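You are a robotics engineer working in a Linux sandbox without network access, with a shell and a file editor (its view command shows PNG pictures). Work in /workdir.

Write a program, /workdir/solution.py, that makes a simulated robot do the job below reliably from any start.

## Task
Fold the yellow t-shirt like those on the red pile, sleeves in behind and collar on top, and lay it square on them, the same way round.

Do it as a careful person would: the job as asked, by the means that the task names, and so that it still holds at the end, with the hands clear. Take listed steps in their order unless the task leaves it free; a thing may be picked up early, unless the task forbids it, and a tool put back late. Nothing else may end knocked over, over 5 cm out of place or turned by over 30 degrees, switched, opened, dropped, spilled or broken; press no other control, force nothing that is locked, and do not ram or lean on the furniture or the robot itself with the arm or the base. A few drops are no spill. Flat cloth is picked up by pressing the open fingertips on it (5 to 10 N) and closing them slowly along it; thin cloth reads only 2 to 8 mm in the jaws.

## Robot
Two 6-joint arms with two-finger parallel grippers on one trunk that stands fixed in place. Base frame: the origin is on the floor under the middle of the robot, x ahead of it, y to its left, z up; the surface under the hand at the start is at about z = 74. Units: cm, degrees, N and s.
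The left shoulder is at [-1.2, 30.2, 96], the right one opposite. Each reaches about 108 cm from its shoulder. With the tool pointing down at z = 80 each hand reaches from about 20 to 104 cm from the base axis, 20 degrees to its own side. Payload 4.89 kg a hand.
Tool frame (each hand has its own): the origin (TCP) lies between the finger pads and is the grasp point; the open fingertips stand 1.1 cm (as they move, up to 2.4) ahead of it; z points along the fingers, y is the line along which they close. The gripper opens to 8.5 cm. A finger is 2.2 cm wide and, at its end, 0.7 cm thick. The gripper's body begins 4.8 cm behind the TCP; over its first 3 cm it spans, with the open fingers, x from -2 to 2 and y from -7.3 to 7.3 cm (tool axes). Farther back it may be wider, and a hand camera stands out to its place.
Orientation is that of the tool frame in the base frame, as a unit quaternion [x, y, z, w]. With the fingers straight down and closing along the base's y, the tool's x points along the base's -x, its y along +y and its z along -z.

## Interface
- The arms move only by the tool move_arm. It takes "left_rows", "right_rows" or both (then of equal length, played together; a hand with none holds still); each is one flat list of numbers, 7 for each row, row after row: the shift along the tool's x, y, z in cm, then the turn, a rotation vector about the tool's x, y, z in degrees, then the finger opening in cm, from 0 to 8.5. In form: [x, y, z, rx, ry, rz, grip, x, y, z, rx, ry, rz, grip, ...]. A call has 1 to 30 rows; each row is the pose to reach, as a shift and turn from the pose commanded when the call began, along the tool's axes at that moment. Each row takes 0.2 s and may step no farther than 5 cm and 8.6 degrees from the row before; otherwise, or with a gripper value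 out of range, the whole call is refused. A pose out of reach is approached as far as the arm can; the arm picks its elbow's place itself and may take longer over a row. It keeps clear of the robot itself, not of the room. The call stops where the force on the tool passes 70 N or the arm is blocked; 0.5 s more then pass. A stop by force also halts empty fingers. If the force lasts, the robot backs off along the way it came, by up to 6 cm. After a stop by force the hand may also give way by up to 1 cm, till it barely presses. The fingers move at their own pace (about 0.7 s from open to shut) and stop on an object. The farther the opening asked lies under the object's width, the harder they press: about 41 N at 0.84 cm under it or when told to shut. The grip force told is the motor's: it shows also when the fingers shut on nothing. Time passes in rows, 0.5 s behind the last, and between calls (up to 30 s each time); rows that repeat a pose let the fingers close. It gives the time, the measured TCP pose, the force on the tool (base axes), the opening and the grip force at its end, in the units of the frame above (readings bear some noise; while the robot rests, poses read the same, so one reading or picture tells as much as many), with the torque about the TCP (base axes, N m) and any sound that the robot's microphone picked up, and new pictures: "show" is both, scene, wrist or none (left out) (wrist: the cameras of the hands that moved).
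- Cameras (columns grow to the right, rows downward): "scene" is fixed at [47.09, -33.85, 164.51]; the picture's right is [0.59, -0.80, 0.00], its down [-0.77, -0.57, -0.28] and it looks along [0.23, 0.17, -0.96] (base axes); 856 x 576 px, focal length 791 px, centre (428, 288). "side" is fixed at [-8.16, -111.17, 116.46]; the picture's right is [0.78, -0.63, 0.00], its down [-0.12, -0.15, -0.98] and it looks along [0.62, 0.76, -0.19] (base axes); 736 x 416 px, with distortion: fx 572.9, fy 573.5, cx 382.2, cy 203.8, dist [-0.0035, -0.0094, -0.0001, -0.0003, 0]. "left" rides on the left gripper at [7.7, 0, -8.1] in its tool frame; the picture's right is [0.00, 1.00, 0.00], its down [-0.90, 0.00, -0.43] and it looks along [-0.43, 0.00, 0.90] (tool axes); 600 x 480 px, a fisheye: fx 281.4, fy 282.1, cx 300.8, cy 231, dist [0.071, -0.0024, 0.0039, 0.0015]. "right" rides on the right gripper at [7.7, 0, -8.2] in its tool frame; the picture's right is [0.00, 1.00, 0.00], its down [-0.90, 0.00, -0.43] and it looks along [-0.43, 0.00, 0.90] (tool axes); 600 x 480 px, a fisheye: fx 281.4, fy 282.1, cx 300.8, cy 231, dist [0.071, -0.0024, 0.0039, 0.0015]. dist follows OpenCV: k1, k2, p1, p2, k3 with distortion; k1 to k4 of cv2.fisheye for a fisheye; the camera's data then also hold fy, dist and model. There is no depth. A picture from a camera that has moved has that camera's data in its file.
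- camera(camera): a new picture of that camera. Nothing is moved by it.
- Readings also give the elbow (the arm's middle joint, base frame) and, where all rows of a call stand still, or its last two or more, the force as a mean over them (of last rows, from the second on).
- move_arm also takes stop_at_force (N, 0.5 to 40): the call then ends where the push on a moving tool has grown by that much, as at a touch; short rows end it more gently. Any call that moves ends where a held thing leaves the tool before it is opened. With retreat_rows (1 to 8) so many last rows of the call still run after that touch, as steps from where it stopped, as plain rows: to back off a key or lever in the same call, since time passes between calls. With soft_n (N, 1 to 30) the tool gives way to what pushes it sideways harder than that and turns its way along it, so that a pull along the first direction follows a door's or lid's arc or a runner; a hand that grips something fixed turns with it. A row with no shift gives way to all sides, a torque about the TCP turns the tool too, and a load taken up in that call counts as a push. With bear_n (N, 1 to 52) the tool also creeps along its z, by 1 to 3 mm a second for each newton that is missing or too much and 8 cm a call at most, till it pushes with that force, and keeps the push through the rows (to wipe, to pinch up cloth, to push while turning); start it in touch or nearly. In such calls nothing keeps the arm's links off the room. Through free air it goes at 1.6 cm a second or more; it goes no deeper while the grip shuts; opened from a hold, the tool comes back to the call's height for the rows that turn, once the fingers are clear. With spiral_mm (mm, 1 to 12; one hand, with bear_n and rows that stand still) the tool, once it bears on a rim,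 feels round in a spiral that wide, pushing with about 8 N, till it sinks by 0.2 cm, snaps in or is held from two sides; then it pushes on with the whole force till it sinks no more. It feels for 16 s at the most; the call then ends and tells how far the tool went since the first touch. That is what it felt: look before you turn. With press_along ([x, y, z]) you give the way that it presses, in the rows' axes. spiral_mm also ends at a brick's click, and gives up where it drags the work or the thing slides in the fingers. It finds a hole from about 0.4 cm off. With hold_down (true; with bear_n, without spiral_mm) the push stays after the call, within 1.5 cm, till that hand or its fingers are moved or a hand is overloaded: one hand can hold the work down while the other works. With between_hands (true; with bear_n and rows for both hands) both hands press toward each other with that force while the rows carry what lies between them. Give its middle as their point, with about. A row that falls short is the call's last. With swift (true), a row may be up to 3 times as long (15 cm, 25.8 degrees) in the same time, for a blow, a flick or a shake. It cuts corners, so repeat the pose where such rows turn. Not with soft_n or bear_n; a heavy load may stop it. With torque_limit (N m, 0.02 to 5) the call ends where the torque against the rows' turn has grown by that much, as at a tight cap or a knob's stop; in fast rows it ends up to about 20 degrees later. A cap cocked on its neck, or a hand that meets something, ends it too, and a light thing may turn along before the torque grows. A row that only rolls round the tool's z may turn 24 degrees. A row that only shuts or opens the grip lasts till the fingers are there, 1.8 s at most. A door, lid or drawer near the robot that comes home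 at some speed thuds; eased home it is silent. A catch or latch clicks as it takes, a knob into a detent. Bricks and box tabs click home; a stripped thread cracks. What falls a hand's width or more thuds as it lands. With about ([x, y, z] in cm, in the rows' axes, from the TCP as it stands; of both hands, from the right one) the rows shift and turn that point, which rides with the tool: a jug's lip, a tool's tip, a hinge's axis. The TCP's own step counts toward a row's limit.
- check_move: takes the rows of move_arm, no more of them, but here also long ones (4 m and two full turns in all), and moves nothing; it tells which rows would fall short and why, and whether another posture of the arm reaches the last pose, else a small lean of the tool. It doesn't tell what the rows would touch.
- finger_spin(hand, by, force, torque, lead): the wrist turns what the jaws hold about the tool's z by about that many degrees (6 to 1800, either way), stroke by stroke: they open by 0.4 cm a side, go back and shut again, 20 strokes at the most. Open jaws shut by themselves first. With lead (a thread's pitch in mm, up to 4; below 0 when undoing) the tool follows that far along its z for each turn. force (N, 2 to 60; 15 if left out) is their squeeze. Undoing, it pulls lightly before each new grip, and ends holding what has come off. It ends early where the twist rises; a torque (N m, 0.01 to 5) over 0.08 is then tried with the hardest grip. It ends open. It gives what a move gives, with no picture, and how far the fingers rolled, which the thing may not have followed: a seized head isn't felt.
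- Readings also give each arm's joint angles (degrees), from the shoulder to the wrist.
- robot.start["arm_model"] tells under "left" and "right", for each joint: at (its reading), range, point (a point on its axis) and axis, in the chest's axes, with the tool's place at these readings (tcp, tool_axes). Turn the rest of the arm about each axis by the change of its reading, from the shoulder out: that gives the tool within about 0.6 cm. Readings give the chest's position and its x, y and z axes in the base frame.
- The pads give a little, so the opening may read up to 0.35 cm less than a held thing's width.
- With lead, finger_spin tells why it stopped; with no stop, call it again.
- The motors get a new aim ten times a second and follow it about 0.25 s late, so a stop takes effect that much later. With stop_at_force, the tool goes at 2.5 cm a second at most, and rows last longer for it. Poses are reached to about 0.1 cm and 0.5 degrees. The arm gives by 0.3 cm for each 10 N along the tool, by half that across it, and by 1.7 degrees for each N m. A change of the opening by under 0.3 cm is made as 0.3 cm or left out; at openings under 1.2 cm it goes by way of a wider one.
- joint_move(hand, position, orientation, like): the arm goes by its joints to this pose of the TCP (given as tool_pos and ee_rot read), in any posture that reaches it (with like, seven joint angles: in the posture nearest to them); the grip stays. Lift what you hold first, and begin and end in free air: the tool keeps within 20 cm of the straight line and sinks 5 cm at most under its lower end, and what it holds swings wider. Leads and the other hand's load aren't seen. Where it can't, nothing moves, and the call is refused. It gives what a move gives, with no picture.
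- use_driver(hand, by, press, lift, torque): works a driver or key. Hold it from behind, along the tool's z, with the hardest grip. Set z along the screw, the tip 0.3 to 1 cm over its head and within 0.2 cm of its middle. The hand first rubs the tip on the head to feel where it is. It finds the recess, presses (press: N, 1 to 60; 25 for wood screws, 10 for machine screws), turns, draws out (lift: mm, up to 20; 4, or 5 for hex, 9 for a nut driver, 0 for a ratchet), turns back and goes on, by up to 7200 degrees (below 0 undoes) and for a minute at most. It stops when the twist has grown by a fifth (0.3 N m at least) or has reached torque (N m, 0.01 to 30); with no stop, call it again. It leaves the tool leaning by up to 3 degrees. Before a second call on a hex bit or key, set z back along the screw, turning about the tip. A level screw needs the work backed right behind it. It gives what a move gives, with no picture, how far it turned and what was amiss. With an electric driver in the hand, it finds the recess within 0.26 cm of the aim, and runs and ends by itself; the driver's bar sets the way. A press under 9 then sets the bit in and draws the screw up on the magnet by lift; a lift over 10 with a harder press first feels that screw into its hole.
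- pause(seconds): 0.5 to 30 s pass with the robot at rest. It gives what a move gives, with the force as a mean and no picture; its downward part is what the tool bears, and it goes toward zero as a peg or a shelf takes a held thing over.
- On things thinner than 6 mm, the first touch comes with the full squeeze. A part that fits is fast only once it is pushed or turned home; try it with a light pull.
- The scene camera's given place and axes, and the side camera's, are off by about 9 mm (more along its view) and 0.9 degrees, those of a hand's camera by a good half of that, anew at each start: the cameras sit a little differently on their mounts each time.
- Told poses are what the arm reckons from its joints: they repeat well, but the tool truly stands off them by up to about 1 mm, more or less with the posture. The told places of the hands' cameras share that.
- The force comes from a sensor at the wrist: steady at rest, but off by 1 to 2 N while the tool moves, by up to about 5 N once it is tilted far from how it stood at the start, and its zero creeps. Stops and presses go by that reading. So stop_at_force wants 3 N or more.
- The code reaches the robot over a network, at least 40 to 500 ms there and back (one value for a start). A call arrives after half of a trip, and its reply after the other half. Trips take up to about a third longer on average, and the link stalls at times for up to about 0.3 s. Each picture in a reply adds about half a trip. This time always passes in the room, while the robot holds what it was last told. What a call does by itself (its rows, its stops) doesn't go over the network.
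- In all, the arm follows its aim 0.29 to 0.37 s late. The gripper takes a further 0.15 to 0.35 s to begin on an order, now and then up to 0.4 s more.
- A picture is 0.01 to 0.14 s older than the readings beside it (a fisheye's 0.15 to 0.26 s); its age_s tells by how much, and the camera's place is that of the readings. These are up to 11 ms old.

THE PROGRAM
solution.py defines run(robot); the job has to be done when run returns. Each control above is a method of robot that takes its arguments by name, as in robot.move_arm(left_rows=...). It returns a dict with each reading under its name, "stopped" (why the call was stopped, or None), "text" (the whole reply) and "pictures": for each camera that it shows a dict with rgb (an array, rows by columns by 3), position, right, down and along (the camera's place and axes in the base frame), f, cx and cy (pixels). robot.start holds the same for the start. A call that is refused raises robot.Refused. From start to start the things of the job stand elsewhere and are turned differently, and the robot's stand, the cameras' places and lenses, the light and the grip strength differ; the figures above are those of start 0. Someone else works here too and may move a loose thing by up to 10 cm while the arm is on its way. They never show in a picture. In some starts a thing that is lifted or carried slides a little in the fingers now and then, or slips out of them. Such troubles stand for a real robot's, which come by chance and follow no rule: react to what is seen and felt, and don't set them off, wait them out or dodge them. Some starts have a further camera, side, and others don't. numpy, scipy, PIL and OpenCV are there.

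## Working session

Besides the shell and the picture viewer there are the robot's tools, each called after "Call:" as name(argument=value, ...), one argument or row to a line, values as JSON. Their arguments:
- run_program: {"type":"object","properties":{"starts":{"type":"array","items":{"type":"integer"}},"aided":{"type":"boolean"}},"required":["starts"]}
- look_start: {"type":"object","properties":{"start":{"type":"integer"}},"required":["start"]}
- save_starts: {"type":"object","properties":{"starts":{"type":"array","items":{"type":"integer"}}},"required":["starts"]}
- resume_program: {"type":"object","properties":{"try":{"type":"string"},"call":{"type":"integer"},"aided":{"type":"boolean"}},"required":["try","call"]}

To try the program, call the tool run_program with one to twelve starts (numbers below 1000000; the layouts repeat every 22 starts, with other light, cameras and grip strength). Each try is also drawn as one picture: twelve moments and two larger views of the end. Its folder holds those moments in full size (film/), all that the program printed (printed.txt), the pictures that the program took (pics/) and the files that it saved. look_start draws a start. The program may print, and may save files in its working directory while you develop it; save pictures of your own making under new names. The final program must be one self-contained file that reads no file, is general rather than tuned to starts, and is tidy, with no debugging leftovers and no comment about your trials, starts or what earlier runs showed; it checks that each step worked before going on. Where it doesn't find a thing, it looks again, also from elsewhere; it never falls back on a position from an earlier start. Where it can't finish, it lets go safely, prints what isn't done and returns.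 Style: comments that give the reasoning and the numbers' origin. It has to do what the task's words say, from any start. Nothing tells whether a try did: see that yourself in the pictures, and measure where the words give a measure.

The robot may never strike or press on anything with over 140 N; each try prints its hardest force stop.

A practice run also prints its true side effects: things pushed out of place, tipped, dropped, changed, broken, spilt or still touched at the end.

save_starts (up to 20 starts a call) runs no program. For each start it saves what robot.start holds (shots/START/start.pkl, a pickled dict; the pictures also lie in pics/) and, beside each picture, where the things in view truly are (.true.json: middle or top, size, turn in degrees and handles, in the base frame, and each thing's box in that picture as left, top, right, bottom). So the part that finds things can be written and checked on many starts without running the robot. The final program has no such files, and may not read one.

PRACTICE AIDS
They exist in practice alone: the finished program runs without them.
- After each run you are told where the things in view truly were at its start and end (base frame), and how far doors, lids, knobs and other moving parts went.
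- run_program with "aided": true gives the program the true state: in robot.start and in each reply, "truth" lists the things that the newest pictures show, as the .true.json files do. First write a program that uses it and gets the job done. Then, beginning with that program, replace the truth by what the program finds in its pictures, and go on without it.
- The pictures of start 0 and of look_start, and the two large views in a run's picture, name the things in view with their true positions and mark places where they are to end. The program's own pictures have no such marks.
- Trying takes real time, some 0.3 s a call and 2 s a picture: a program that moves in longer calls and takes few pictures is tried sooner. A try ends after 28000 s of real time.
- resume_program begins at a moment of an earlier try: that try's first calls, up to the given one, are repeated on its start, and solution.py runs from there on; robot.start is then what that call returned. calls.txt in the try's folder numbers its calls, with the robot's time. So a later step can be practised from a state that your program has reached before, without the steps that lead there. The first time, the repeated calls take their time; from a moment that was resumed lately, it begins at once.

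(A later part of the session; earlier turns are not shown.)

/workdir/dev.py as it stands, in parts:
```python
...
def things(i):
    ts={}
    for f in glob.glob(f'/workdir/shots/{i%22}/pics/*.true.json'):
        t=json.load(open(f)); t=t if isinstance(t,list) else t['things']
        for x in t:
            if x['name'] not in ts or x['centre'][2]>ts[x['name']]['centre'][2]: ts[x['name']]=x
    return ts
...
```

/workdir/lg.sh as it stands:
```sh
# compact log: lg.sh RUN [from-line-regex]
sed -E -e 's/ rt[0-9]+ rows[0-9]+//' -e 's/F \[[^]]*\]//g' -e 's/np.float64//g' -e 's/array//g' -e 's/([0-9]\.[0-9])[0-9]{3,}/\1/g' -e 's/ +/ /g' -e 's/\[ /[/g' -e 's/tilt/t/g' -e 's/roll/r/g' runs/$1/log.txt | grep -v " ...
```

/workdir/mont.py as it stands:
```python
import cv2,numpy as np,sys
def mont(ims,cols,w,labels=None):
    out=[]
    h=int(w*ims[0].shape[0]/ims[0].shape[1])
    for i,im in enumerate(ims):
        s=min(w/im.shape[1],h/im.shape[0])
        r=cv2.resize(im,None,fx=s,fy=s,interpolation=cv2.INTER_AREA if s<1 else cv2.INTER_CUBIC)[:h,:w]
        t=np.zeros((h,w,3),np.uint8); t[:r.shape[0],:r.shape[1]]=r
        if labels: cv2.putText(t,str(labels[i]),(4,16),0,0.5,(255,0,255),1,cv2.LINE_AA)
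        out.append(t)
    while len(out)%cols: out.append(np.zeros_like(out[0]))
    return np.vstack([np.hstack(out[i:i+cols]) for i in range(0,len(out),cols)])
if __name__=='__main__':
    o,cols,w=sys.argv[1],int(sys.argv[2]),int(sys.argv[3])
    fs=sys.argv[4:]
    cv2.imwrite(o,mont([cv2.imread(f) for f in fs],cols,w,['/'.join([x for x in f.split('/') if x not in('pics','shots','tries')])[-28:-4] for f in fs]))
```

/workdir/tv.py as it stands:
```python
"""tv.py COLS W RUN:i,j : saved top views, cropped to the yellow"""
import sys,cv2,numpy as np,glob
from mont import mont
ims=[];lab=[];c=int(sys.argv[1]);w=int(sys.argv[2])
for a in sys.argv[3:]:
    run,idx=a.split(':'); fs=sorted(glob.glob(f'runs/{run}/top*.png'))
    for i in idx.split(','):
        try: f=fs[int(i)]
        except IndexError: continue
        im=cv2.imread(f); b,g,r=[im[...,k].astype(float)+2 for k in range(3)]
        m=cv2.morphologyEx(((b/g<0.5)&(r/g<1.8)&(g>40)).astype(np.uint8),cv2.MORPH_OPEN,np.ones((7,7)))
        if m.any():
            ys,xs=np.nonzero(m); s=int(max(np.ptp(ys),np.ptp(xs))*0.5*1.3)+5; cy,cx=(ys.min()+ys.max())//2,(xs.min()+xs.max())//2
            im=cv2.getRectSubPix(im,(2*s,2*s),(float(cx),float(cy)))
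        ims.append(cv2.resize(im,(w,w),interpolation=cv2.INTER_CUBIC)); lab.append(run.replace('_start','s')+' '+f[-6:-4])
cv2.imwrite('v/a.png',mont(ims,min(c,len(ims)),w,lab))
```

Call:
run_program(
  starts=[119,124,129,130],
  aided=true,
)

```text
start 119: the program ran to its end; ended at 796 s after 197 calls; force stops 0; side effects: none; picture: runs/050_start119/film.png
truly, at the start (base frame, cm): yellow t-shirt middle [84.7, -37.9, 76.6], its own corners (two of the hem, then the upper outer ends) [[80.5, -33.8, 74.6], [85.8, -34.3, 74.2], [82.1, -40.1, 74.1], [98.1, -32.0, 74.7]], the middle of its top edge [89.8, -40.1, 74.2], 20% lying open
truly, at the end (base frame, cm): yellow t-shirt middle [48.2, -70.9, 80.2], its own corners (two of the hem, then the upper outer ends) [[55.4, -76.8, 78.3], [46.3, -81.2, 79.1], [53.6, -71.3, 81.1], [44.9, -74.5, 79.7]], the middle of its top edge [53.4, -81.7, 78.9], 23% lying open; folded red t-shirt middle [48.8, -71.4, 77.1], turned -149.0 degrees; folded red t-shirt middle [48.4, -72.9, 75.0], turned -151.0 degrees
final [-1.1 -1.1 -0.2  0.6] -2.2 0.4 {'its size': 2.2, 'its edges': 1.1, 'its place': 1.3, 'a part that sticks out': 1.3, 'its corners': 2.7, 'creases': 0.8, 'a hidden front': 6.7, 'its collar': 0.8}
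trying again: the shirt is on the pile, but not neat, for its size
trying again: no two corners of the shirt were found
final [-0.7 -0.3 -0.9  1.1] -0.9 0.2 {'its size': 0.9, 'its edges': 1.1, 'its place': 1.4, 'a part that sticks out': 1.4, 'its corners': 3.0, 'creases': 2.3, 'a hidden front': 4.7, 'its collar': 1.0}
The yellow shirt lies folded on the pile.

start 124: the program ran to its end; ended at 1400 s after 319 calls; force stops 0; side effects: none; picture: runs/050_start124/film.png
truly, at the start (base frame, cm): yellow t-shirt middle [79.8, -39.4, 76.6], its own corners (two of the hem, then the upper outer ends) [[74.2, -37.4, 74.6], [79.3, -35.7, 74.2], [78.3, -42.5, 74.1], [89.5, -28.5, 74.7]], the middle of its top edge [85.3, -39.3, 74.2], 20% lying open; folded red t-shirt middle [64.1, -69.4, 77.1], turned -115.0 degrees; folded red t-shirt middle [65.1, -70.3, 75.0], turned -117.0 degrees
truly, at the end (base frame, cm): yellow t-shirt middle [88.9, -37.7, 74.8], its own corners (two of the hem, then the upper outer ends) [[67.1, -30.8, 74.4], [78.9, -11.9, 74.4], [110.8, -32.2, 75.1], [81.7, -60.6, 74.5]], the middle of its top edge [103.8, -53.0, 74.2], 82% lying open; table caddy leaflet middle [111.7, -73.4, 87.3], turned -135.0 degrees
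final [-0.6 -1.1 -1.2  1.1] -1.7 -0.1 {'its size': 1.7, 'its edges': 1.2, 'its place': 1.6, 'a part that sticks out': 1.6, 'its corners': 2.8, 'creases': 1.7, 'a hidden front': 12.5, 'its collar': 2.0}
trying again: the shirt is on the pile, but not neat, for a part that sticks out
final [-2.2 -2.6 -3.8  3.9] -3.1 2.6 {'its size': 3.1, 'its edges': 3.9, 'its place': 5.4, 'a part that sticks out': 0.6, 'its corners': 3.1, 'creases': 15.5, 'a hidden front': 17.0, 'its collar': 1.0}
trying again: the shirt is on the pile, but not neat, for its size and its edges and its place and creases
final [-1.3 -1.  -0.3  0.6] -2.2 0.6 {'its size': 2.2, 'its edges': 1.3, 'its place': 2.3, 'a part that sticks out': 2.2, 'its corners': 4.5, 'creases': 1.2, 'a hidden front': 4.3, 'its collar': 2.2}
trying again: the shirt is on the pile, but not neat, for a part that sticks out and its corners
Not done: the yellow shirt doesn't lie neatly folded on the pile, as too much time has gone

start 129: the program ran to its end; ended at 1242 s after 284 calls; force stops 0; side effects: none; picture: runs/050_start129/film.png
truly, at the start (base frame, cm): yellow t-shirt middle [89.0, -34.2, 76.6], its own corners (two of the hem, then the upper outer ends) [[84.4, -30.4, 74.6], [89.8, -30.6, 74.2], [86.5, -36.6, 74.1], [101.8, -27.3, 74.7]], the middle of its top edge [94.2, -36.0, 74.2], 20% lying open; folded red t-shirt middle [57.7, -75.5, 77.1], turned -122.0 degrees; folded red t-shirt middle [58.8, -76.4, 75.0], turned -125.0 degrees
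truly, at the end (base frame, cm): yellow t-shirt middle [59.1, -77.2, 80.3], its own corners (two of the hem, then the upper outer ends) [[66.2, -79.3, 78.9], [63.6, -81.9, 79.3], [58.5, -70.9, 80.5], [72.9, -80.9, 75.4]], the middle of its top edge [67.5, -82.4, 77.8], 24% lying open; folded red t-shirt middle [57.7, -75.5, 77.1], turned -122.0 degrees; folded red t-shirt middle [58.7, -76.4, 75.0], turned -125.0 degrees; checked napkin middle [79.7, -99.1, 75.5], its own corners [[80.5, -94.4, 74.1], [89.0, -95.2, 74.1], [89.6, -106.0, 74.1], [66.2, -98.8, 74.1]], 33% lying open
final [-1.7 -0.3 -0.3 -0.4] -2.0 -0.6 {'its size': 2.0, 'its edges': 1.7, 'its place': 2.0, 'a part that sticks out': 2.0, 'its corners': 2.8, 'creases': 0.2, 'a hidden front': 2.3, 'its collar': 0.5}
trying again: the shirt is on the pile, but not neat, for a part that sticks out
final [-1.2 -1.1 -0.9  1.2] -2.3 0.4 {'its size': 2.3, 'its edges': 1.2, 'its place': 1.4, 'a part that sticks out': 1.2, 'its corners': 3.1, 'creases': 0.1, 'a hidden front': 5.6, 'its collar': 3.0}
trying again: the shirt is on the pile, but not neat, for its size and its collar
trying again: the shirt wouldn't lie flat
trying again: the shirt wouldn't lie flat
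final [-1.9 -1.3 -2.4  5.4] -3.1 2.9 {'its size': 3.1, 'its edges': 5.4, 'its place': 5.9, 'a part that sticks out': 2.7, 'its corners': 4.9, 'creases': 16.9, 'a hidden front': 32.8, 'its collar': 3.0}
Not done: the yellow shirt doesn't lie neatly folded on the pile, as the shirt is on the pile, but not neat, for its size and its edges and its place and a part that sticks out and its corners and creases and a hidden front

start 130: the program ran to its end; ended at 214 s after 51 calls; force stops 0; side effects: none; picture: runs/050_start130/film.png
truly, at the start (base frame, cm): yellow t-shirt middle [82.3, -35.9, 76.6], its own corners (two of the hem, then the upper outer ends) [[76.3, -35.1, 74.6], [81.0, -32.4, 74.2], [81.4, -39.3, 74.1], [89.4, -23.2, 74.7]], the middle of its top edge [87.6, -34.6, 74.2], 21% lying open; folded red t-shirt middle [57.8, -72.6, 77.1], turned -103.0 degrees; folded red t-shirt middle [58.6, -73.5, 75.0], turned -106.0 degrees
truly, at the end (base frame, cm): yellow t-shirt middle [55.8, -73.0, 80.0], its own corners (two of the hem, then the upper outer ends) [[67.5, -68.9, 78.9], [65.8, -80.2, 78.6], [56.0, -69.9, 80.4], [55.0, -76.7, 81.6]], the middle of its top edge [67.0, -75.3, 82.1], 24% lying open; folded red t-shirt middle [57.8, -72.6, 77.1], turned -103.0 degrees; folded red t-shirt middle [58.6, -73.5, 75.0], turned -106.0 degrees; checked napkin middle [76.2, -95.6, 75.5], its own corners [[76.9, -90.8, 74.1], [85.4, -91.6, 74.1], [86.1, -102.5, 74.1], [62.6, -95.3, 74.1]], 33% lying open
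final [-1.1 -0.1  0.6 -0.3] -1.2 0.3 {'its size': 1.2, 'its edges': 1.1, 'its place': 1.8, 'a part that sticks out': 1.3, 'its corners': 2.8, 'creases': 0.9, 'a hidden front': 10.8, 'its collar': 0.5}
The yellow shirt lies folded on the pile.
```

```bash
cd /workdir; for s in 119 124 129 130; do echo == $s; sh lg.sh 050_start$s 190 | grep -E '^(layout|strip|packet|final|TROUBLE|fold|shift|pile)' | grep -v '^fold' | cut -c1-170; done
```

```text
== 119
pile 4.1 [77.8 23. ] 76.2 20.2 22.9
layout [45. -9.5] 117.1 3.8 {-1: (28.0), 1: (28.4)} {-1: (10.6), 1: (10.9)} False 336.88
shift [2. -0.7 0. ]
layout [29.6 3.9] 90.2 0.7 {-1: (0.8), 1: (0.6)} {-1: (25.7), 1: (25.1)} False 1693.24
layout [36.5 3.5] 89.3 {-1: (0.5)} {-1: (25.2)} {'left': (10.6), 'right': (9.9)} {'left': (9.2), 'right': (9.8)}
strip [36.5 26.8] 90.4 19.6 47.8 0.4 -1.8
pile 4.1 [77.8 23. ] 76.2 20.2 22.9
packet [36.7 6.8] 90.1 19.2 20.9 0.8 edge -0.1 3.9 16.9
final [-1.1 -1.1 -0.2 0.6] -2.2 0.3 0.8 0.75
TROUBLE the shirt is on the pile, but not neat, for its size 
layout [76.8 -10.3] 79.0 4.0 {-1: (23.3), 1: (22.7)} {-1: (11.6), 1: (10.8)} True 500.92
TROUBLE no two corners of the shirt were found 
layout [3.5 11.3] 63.8 7.7 {-1: (19.9), 1: (4.0)} {-1: (4.0), 1: (17.3)} False 680.48
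shift [2. -0.7 0. ]
layout [28.6 2.8] 88.6 1.2 {-1: (5.7), 1: (6.4)} {-1: (24.9), 1: (25.6)} True 1459.44
shift [2. -0.7 0. ]
layout [27.2 2.5] 88.5 1.3 {-1: (1.0), 1: (1.8)} {-1: (24.8), 1: (26.3)} False 1630.52
layout [35.9 1.2] 89.5 {-1: (0.6)} {-1: (25.5)} {'left': (7.6), 'right': (10.1)} {'left': (9.2), 'right': (9.8)}
strip [35.2 24.6] 85.9 18.8 47.3 0.5 -1.4
pile 4.1 [77.8 23. ] 76.3 20.2 22.9
packet [36. 5.3] 86.1 19.5 19.9 1.0 edge -0.1 5.0 14.9
final [-0.7 -0.3 -0.9 1.1] -0.9 0.2 -2.7 1.0
== 124
pile 4.0 [68.1 32.4] 110.7 20.2 23.0
layout [18.4 -11.3] 63.8 4.2 {-1: (28.4), 1: (28.9)} {-1: (11.6), 1: (11.8)} False 347.12
shift [4. -1.4 0. ]
layout [30.4 2.2] 89.0 0.8 {-1: (1.0), 1: (0.6)} {-1: (26.1), 1: (25.1)} False 1700.84
layout [33.5 1.9] 87.3 {-1: (0.5)} {-1: (25.7)} {'left': (10.2), 'right': (9.8)} {'left': (9.2), 'right': (9.8)}
strip [35. 25.] 87.8 20.1 47.7 0.7 -2.7
pile 4.0 [68.2 32.5] 110.7 20.2 22.9
packet [33.7 6.2] 88.1 18.8 20.6 0.9 edge 0.2 4.8 15.8
final [-0.6 -1.1 -1.2 1.1] -1.6 -0.0 0.7 2.0
TROUBLE the shirt is on the pile, but not neat, for a part that sticks out 
layout [81.8 2.5] 108.5 4.0 {-1: (23.8), 1: (24.0)} {-1: (11.0), 1: (13.6)} True 482.4
shift [4. -1.4 0. ]
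layout [31.5 3.4] 90.9 0.8 {-1: (4.5), 1: (4.0)} {-1: (23.7), 1: (25.4)} True 1516.24
shift [4. -1.4 0. ]
layout [30.7 2.3] 93.6 1.5 {-1: (0.9), 1: (1.3)} {-1: (21.1), 1: (25.4)} False 1620.92
shift [4. -1.4 0. ]
layout [30.1 3.2] 92.2 0.6 {-1: (1.3), 1: (4.8)} {-1: (21.4), 1: (23.8)} True 1527.48
shift [4. -1.4 0. ]
layout [28.7 3. ] 92.5 0.7 {-1: (1.2), 1: (3.8)} {-1: (20.2), 1: (22.6)} False 1510.0
layout [36.6 2.8] 91.0 {-1: (1.0)} {-1: (20.9)} {'left': (8.4), 'right': (9.0)} {'left': (9.2), 'right': (9.8)}
strip [34.7 26. ] 90.4 21.2 46.9 0.8 -2.7
pile 4.0 [68.7 32.1] 113.9 20.2 23.0
packet [35.7 6.5] 88.2 19.9 20.3 1.0 edge 0.2 4.3 15.9
final [-2.2 -2.6 -3.8 3.9] -3.1 2.5 25.4 -1.0
TROUBLE the shirt is on the pile, but not neat, for its size and its edges and its place and creases 
layout [83.9 6.8] 119.7 3.9 {-1: (24.1), 1: (20.5)} {-1: (9.0), 1: (15.4)} True 505.32
shift [4. -1.4 0. ]
layout [29.3 3.2] 90.2 2.5 {-1: (2.7), 1: (4.3)} {-1: (23.1), 1: (24.1)} True 1513.48
shift [4. -1.4 0. ]
layout [27.9 2.7] 92.1 1.6 {-1: (2.2), 1: (1.9)} {-1: (20.2), 1: (23.7)} False 1519.16
shift [4. -1.4 0. ]
layout [29.5 0.7] 92.5 2.7 {-1: (3.8), 1: (5.3)} {-1: (23.2), 1: (23.6)} True 1536.72
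shift [4. -1.4 0. ]
layout [27.5 3.4] 90.0 0.6 {-1: (0.4), 1: (2.1)} {-1: (20.2), 1: (22.5)} False 1580.08
layout [33.3 2.6] 88.7 {-1: (0.3)} {-1: (20.7)} {'left': (8.8), 'right': (8.7)} {'left': (9.2), 'right': (9.8)}
strip [33.3 25.7] 86.0 18.7 46.9 1.5 -2.7
pile 4.0 [68.6 32. ] 113.9 20.2 23.0
packet [33.2 6.4] 85.7 17.9 20.9 1.6 edge 0.2 4.7 16.2
final [-1.3 -1. -0.3 0.6] -2.1 0.5 7.5 2.25
TROUBLE the shirt is on the pile, but not neat, for a part that sticks out and its corners 
layout [78.9 -0.4] 104.4 5.3 {-1: (24.7), 1: (23.0)} {-1: (7.9), 1: (17.2)} True 472.56
shift [4. -1.4 0. ]
layout [28.7 0.1] 86.2 0.5 {-1: (7.5), 1: (15.6)} {-1: (24.3), 1: (25.6)} False 1291.84
shift [4. -1.4 0. ]
layout [30.5 2.5] 92.0 1.8 {-1: (2.0), 1: (6.4)} {-1: (23.4), 1: (24.9)} False 1499.28
shift [4. -1.4 0. ]
layout [29.9 3.3] 92.3 0.7 {-1: (1.9), 1: (2.3)} {-1: (21.8), 1: (23.6)} True 1526.32
shift [4. -1.4 0. ]
== 129
pile 4.0 [77. 32.6] 103.2 20.1 22.9
layout [-3.7 -0. ] 44.0 5.6 {-1: (29.2), 1: (29.4)} {-1: (10.3), 1: (13.1)} False 341.28
shift [3.5 -1.2 0. ]
layout [31.2 3.4] 90.2 1.1 {-1: (0.8), 1: (1.3)} {-1: (25.7), 1: (23.7)} False 1642.52
layout [37.1 3.2] 87.9 {-1: (0.5)} {-1: (24.9)} {'left': (10.9), 'right': (9.4)} {'left': (9.1), 'right': (9.7)}
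strip [37.8 26.4] 91.8 20.0 47.5 0.4 -1.8
pile 4.0 [77. 32.6] 103.1 20.1 22.9
packet [37.6 6.8] 90.9 20.1 20.7 0.5 edge 0.3 4.2 16.3
final [-1.7 -0.3 -0.3 -0.4] -1.9 -0.6 1.7 0.5
TROUBLE the shirt is on the pile, but not neat, for a part that sticks out 
layout [85.2 -0.5] 98.5 4.5 {-1: (24.4), 1: (24.3)} {-1: (9.1), 1: (15.3)} True 460.68
shift [3.5 -1.2 0. ]
layout [32.1 1.7] 89.4 1.0 {-1: (1.5), 1: (1.4)} {-1: (26.3), 1: (26.5)} False 1645.72
layout [38.9 1. ] 88.0 {-1: (0.6)} {-1: (27.2)} {'left': (10.1), 'right': (9.5)} {'left': (9.1), 'right': (9.7)}
strip [39.3 24.4] 89.9 19.3 46.7 0.5 -1.9
pile 4.0 [77. 32.7] 103.2 20.1 22.8
packet [38.8 6.3] 89.9 19.9 19.7 0.5 edge 0.3 4.3 15.4
final [-1.2 -1.1 -0.9 1.2] -2.2 0.3 4.2 3.0
TROUBLE the shirt is on the pile, but not neat, for its size and its collar 
layout [87. 1.3] 101.1 5.0 {-1: (24.2), 1: (24.0)} {-1: (10.6), 1: (13.5)} True 464.48
shift [3.5 -1.2 0. ]
layout [30.7 -5.8] 90.0 3.8 {-1: (8.3), 1: (8.5)} {-1: (24.4), 1: (26.3)} False 1422.76
shift [3.5 -1.2 0. ]
layout [28.7 -0.4] 88.7 3.6 {-1: (4.1), 1: (5.4)} {-1: (24.4), 1: (26.3)} True 1537.92
shift [3.5 -1.2 0. ]
layout [28.9 1.6] 87.7 0.8 {-1: (1.3), 1: (6.2)} {-1: (24.9), 1: (23.7)} False 1537.56
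shift [3.5 -1.2 0. ]
layout [28.6 0.4] 86.4 1.1 {-1: (1.5), 1: (6.1)} {-1: (24.9), 1: (25.4)} False 1534.92
shift [3.5 -1.2 0. ]
layout [28.4 -0.1] 86.8 0.7 {-1: (1.3), 1: (5.0)} {-1: (24.5), 1: (26.1)} False 1550.44
shift [3.5 -1.2 0. ]
layout [28.2 -0.2] 86.7 0.7 {-1: (2.0), 1: (5.3)} {-1: (24.4), 1: (25.7)} False 1504.56
shift [3.5 -1.2 0. ]
layout [27.9 0.1] 86.5 0.7 {-1: (2.2), 1: (5.0)} {-1: (23.6), 1: (25.5)} False 1475.48
shift [3.5 -1.2 0. ]
TROUBLE the shirt wouldn't lie flat 
layout [28.3 1.6] 87.3 1.5 {-1: (1.8), 1: (4.1)} {-1: (23.2), 1: (20.6)} True 1466.8
shift [3.5 -1.2 0. ]
layout [31.3 -2.9] 91.7 3.5 {-1: (6.8), 1: (9.2)} {-1: (24.4), 1: (23.6)} True 1386.12
shift [3.5 -1.2 0. ]
layout [30.1 -3.9] 89.3 3.8 {-1: (7.8), 1: (10.0)} {-1: (24.9), 1: (23.0)} True 1350.2
shift [3.5 -1.2 0. ]
layout [29.9 -4.3] 90.2 4.1 {-1: (8.0), 1: (11.2)} {-1: (23.0), 1: (22.5)} True 1295.96
shift [3.5 -1.2 0. ]
layout [30.3 -4.1] 91.3 4.3 {-1: (8.1), 1: (10.9)} {-1: (22.4), 1: (21.7)} True 1336.48
shift [3.5 -1.2 0. ]
layout [30.5 -4.2] 91.3 4.1 {-1: (9.0), 1: (11.5)} {-1: (22.6), 1: (20.4)} True 1277.6
shift [3.5 -1.2 0. ]
layout [29.3 -5. ] 89.4 3.8 {-1: (9.7), 1: (12.2)} {-1: (22.2), 1: (20.5)} True 1239.0
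shift [3.5 -1.2 0. ]
layout [27.5 -5.7] 87.3 3.6 {-1: (9.4), 1: (12.4)} {-1: (22.7), 1: (20.7)} True 1242.4
shift [3.5 -1.2 0. ]
TROUBLE the shirt wouldn't lie flat 
layout [26.5 -5.2] 86.0 3.8 {-1: (8.3), 1: (11.6)} {-1: (22.6), 1: (21.4)} True 1281.68
shift [3.5 -1.2 0. ]
layout [26.2 -4.7] 86.2 3.5 {-1: (7.4), 1: (10.1)} {-1: (21.7), 1: (22.1)} True 1332.0
shift [3.5 -1.2 0. ]
layout [26.3 -2.5] 86.3 3.4 {-1: (4.3), 1: (5.6)} {-1: (21.8), 1: (25.8)} True 1472.64
shift [3.5 -1.2 0. ]
layout [28.7 1.1] 87.2 0.4 {-1: (1.0), 1: (2.7)} {-1: (23.3), 1: (22.2)} False 1542.68
layout [37.7 -0.4] 87.9 {-1: (0.3)} {-1: (24.3)} {'left': (7.8), 'right': (7.6)} {'left': (9.1), 'right': (9.7)}
strip [37.1 23. ] 90.1 20.7 46.6 0.7 -3.1
pile 4.0 [77. 32.6] 103.1 20.1 22.9
packet [38.9 6.8] 88.1 20.2 20.6 1.3 edge 0.4 4.3 16.2
final [-1.9 -1.3 -2.4 5.4] -3.1 2.9 0.5 -3.0
== 130
pile 4.0 [74.2 34.8] 122.2 20.3 23.2
layout [21.3 -10.2] 74.6 3.4 {-1: (27.5), 1: (28.9)} {-1: (12.7), 1: (10.6)} False 351.72
shift [0.5 -0.2 0. ]
layout [27.3 2.8] 89.4 0.6 {-1: (1.2), 1: (0.7)} {-1: (25.9), 1: (25.8)} False 1712.68
layout [33.8 2.4] 88.0 {-1: (0.4)} {-1: (26.1)} {'left': (9.6), 'right': (9.1)} {'left': (9.2), 'right': (9.8)}
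strip [33.2 25.4] 90.3 19.7 47.5 1.0 -1.7
pile 4.0 [74.3 34.9] 122.2 20.3 23.1
packet [33.6 6.8] 88.4 19.7 21.9 0.8 edge -0.5 4.0 17.8
final [-1.1 -0.1 0.6 -0.3] -1.1 0.3 -2.1 0.5
```

```bash
cd /workdir && for s in 119 124 129 130; do ls runs/050_start$s/top*.png | wc -l; done; python3 - <<'E'
import cv2,glob
for s in (119,124,129,130):
    fs=sorted(glob.glob(f'/workdir/runs/050_start{s}/top*.png'),key=lambda f:int(f.split('top')[1][:-4]))
    print(s,[(i,cv2.imread(f).shape[:2]) for i,f in enumerate(fs[:26])])
E
```

```text
65
100
85
20
119 [(0, (360, 640)), (1, (300, 300)), (2, (300, 300)), (3, (448, 448)), (4, (448, 448)), (5, (448, 448)), (6, (360, 520)), (7, (640, 640)), (8, (256, 256)), (9, (280, 280)), (10, (360, 520)), (11, (360, 520)), (12, (360, 520)), (13, (360, 520)), (14, (360, 520)), (15, (448, 448)), (16, (416, 544)), (17, (416, 544)), (18, (480, 480)), (19, (480, 480)), (20, (360, 520)), (21, (640, 640)), (22, (360, 520)), (23, (360, 520)), (24, (280, 280)), (25, (256, 256))]
124 [(0, (360, 640)), (1, (300, 300)), (2, (300, 300)), (3, (448, 448)), (4, (448, 448)), (5, (448, 448)), (6, (360, 520)), (7, (640, 640)), (8, (256, 256)), (9, (280, 280)), (10, (360, 520)), (11, (360, 520)), (12, (360, 520)), (13, (360, 520)), (14, (360, 520)), (15, (448, 448)), (16, (416, 544)), (17, (416, 544)), (18, (480, 480)), (19, (480, 480)), (20, (360, 520)), (21, (640, 640)), (22, (360, 520)), (23, (360, 520)), (24, (280, 280)), (25, (256, 256))]
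129 [(0, (360, 640)), (1, (300, 300)), (2, (300, 300)), (3, (448, 448)), (4, (448, 448)), (5, (448, 448)), (6, (360, 520)), (7, (640, 640)), (8, (256, 256)), (9, (280, 280)), (10, (360, 520)), (11, (360, 520)), (12, (360, 520)), (13, (360, 520)), (14, (360, 520)), (15, (448, 448)), (16, (416, 544)), (17, (416, 544)), (18, (480, 480)), (19, (480, 480)), (20, (360, 520)), (21, (640, 640)), (22, (360, 520)), (23, (360, 520)), (24, (280, 280)), (25, (256, 256))]
130 [(0, (360, 640)), (1, (300, 300)), (2, (300, 300)), (3, (448, 448)), (4, (448, 448)), (5, (448, 448)), (6, (360, 520)), (7, (640, 640)), (8, (256, 256)), (9, (280, 280)), (10, (360, 520)), (11, (360, 520)), (12, (360, 520)), (13, (360, 520)), (14, (360, 520)), (15, (448, 448)), (16, (416, 544)), (17, (416, 544)), (18, (480, 480)), (19, (480, 480))]
```

```bash
cd /workdir && sed -i "s/fs=sorted(glob.glob(f'runs\/{run}\/top\*.png'))/fs=sorted(glob.glob(f'runs\/{run}\/top*.png'),key=lambda f:int(f.split('top')[1][:-4]))/" tv.py && python3 tv.py 4 400 050_start119:14,17,19 050_start124:14,17,19 050_start129:14,17,19 050_start130:14,17,19 && python3 - <<'E'
import cv2,numpy as np
E
python3 tv.py 4 400 050_start119:14 050_start124:14 050_start129:14 050_start130:14 050_start119:17 050_start124:17 050_start129:17 050_start130:17 050_start119:19 050_start124:19 050_start129:19 050_start130:19
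```

```text
(no output)
```

View /workdir/v/a.png

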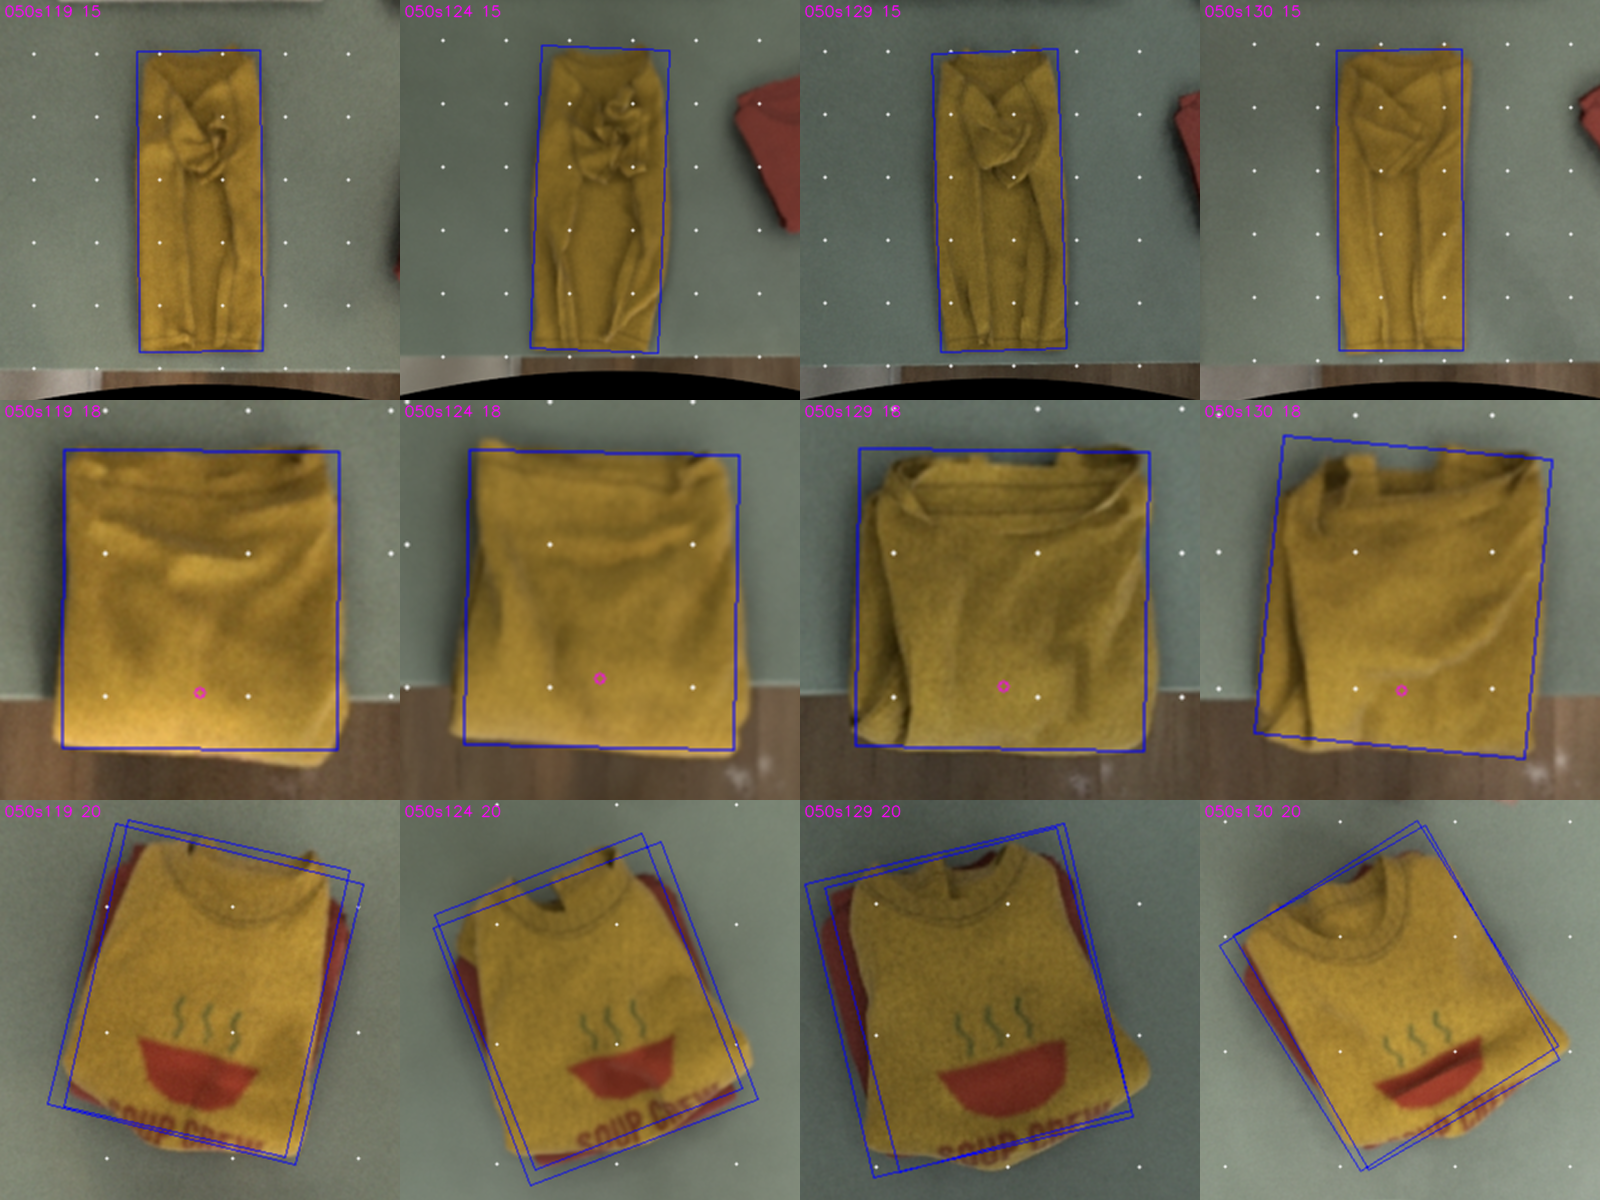

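```bash
cd /workdir && ls runs/050_start130/pics | tail -8; python3 - <<'E'
from dev import *
print(things(0)['yellow t-shirt'])
E
python3 tv.py 4 400 042_start49:-1 042_start50:-1 042_start67:-1 042_start70:-1 043_start67:-1 044_start67:-1 045_start67:-1 046_start45:-1 047_start67:-1 049_start104:-1 049_start106:-1 050_start119:-1; grep -h '^final' runs/04[1-9]*/log.txt | cut -c1-100; grep -n '' runs/050_start130/calls.txt | tail -22 | cut -c1-120
```

```text
067_right.json
067_right.png
070_right.json
070_right.png
073_right.json
073_right.png
077_right.json
077_right.png
{'name': 'yellow t-shirt', 'centre': [69.9, -32.2, 76.6], 'corners': [[81.5, -22.8, 74.8], [60.2, -23.7, 74.5], [59.2, -40.2, 76.9], [79.2, -39.8, 74.3]], 'top_z': 82.0, 'own_corners': [[64.9, -28.9, 74.6], [70.3, -28.5, 74.2], [67.7, -34.9, 74.1], [82.0, -24.0, 74.7]], 'lies_open': 0.2, 'neck': [75.3, -33.4, 74.2], 'box': [372, 260, 493, 323]}
final [-0.4 -0.3  1.8 -1.7] -0.7028699101319589 0.15212599638092783 -4.167674797878021
final [-1.1 -0.2  0.8  0.7] -1.34347073431681 1.45615566245079 1.1949664912989988
final [-0.8 -0.2 -1.8  1. ] -0.8936306298109606 -0.8150768917410112 -3.6456739125466555
final [-1.5 -0.8 -1.   2.7] -2.3075833999196327 1.796512850967435 2.5905183430237457
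final [-1.5 -0.6 -1.3  1.6] -2.0612275357740018 0.22831769494744236 -0.03713374020064464
final [-1.1 -2.2 -0.4  2.1] -3.2321084536372133 1.7005918300117742 3.6818855793694922
final [-1.6 -0.8 -0.4  2.5] -2.3813209011628054 2.097800738290019 1.7148133119154068
final [-1.6 -0.2  0.8  0.6] -1.8350927793929017 1.4314970022464877 -2.7989232705042895
final [-2.2 -0.5 -1.5  3.8] -2.590076826413938 2.2959640166952937 4.343658247575377
final [-1.6 -1.2  0.2  2. ] -2.7242228551157446 2.321250091082174 4.349198739224278 3.0
final [-2.4 -0.7 -1.   0.9] -3.1334175448467327 -0.08502197432922287 -1.9412439720848056 3.0
final [-0.5 -0.7 -0.1 -0.1] -1.1977804617621253 -0.22645113965778663 0.1969560160381718 1.5
final [-0.1 -0.5  1.  -0.4] -0.593155728025728 0.5618900884724418 0.8339430571423208 1.0
30:30 120.2 s move_arm
31:31 124.7 s move_arm
32:32 128.1 s move_arm
33:33 131.5 s move_arm
34:34 142.0 s move_arm
35:35 145.8 s move_arm
36:36 148.2 s move_arm
37:37 151.4 s move_arm
38:38 161.5 s move_arm
39:39 165.4 s move_arm
40:40 169.2 s move_arm
41:41 171.6 s move_arm
42:42 176.0 s move_arm
43:43 178.9 s move_arm
44:44 183.1 s move_arm
45:45 189.9 s move_arm
46:46 191.8 s move_arm
47:47 197.1 s move_arm
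48:48 203.2 s move_arm
49:49 207.6 s move_arm
50:50 210.6 s move_arm
51:51 213.8 s move_arm
```

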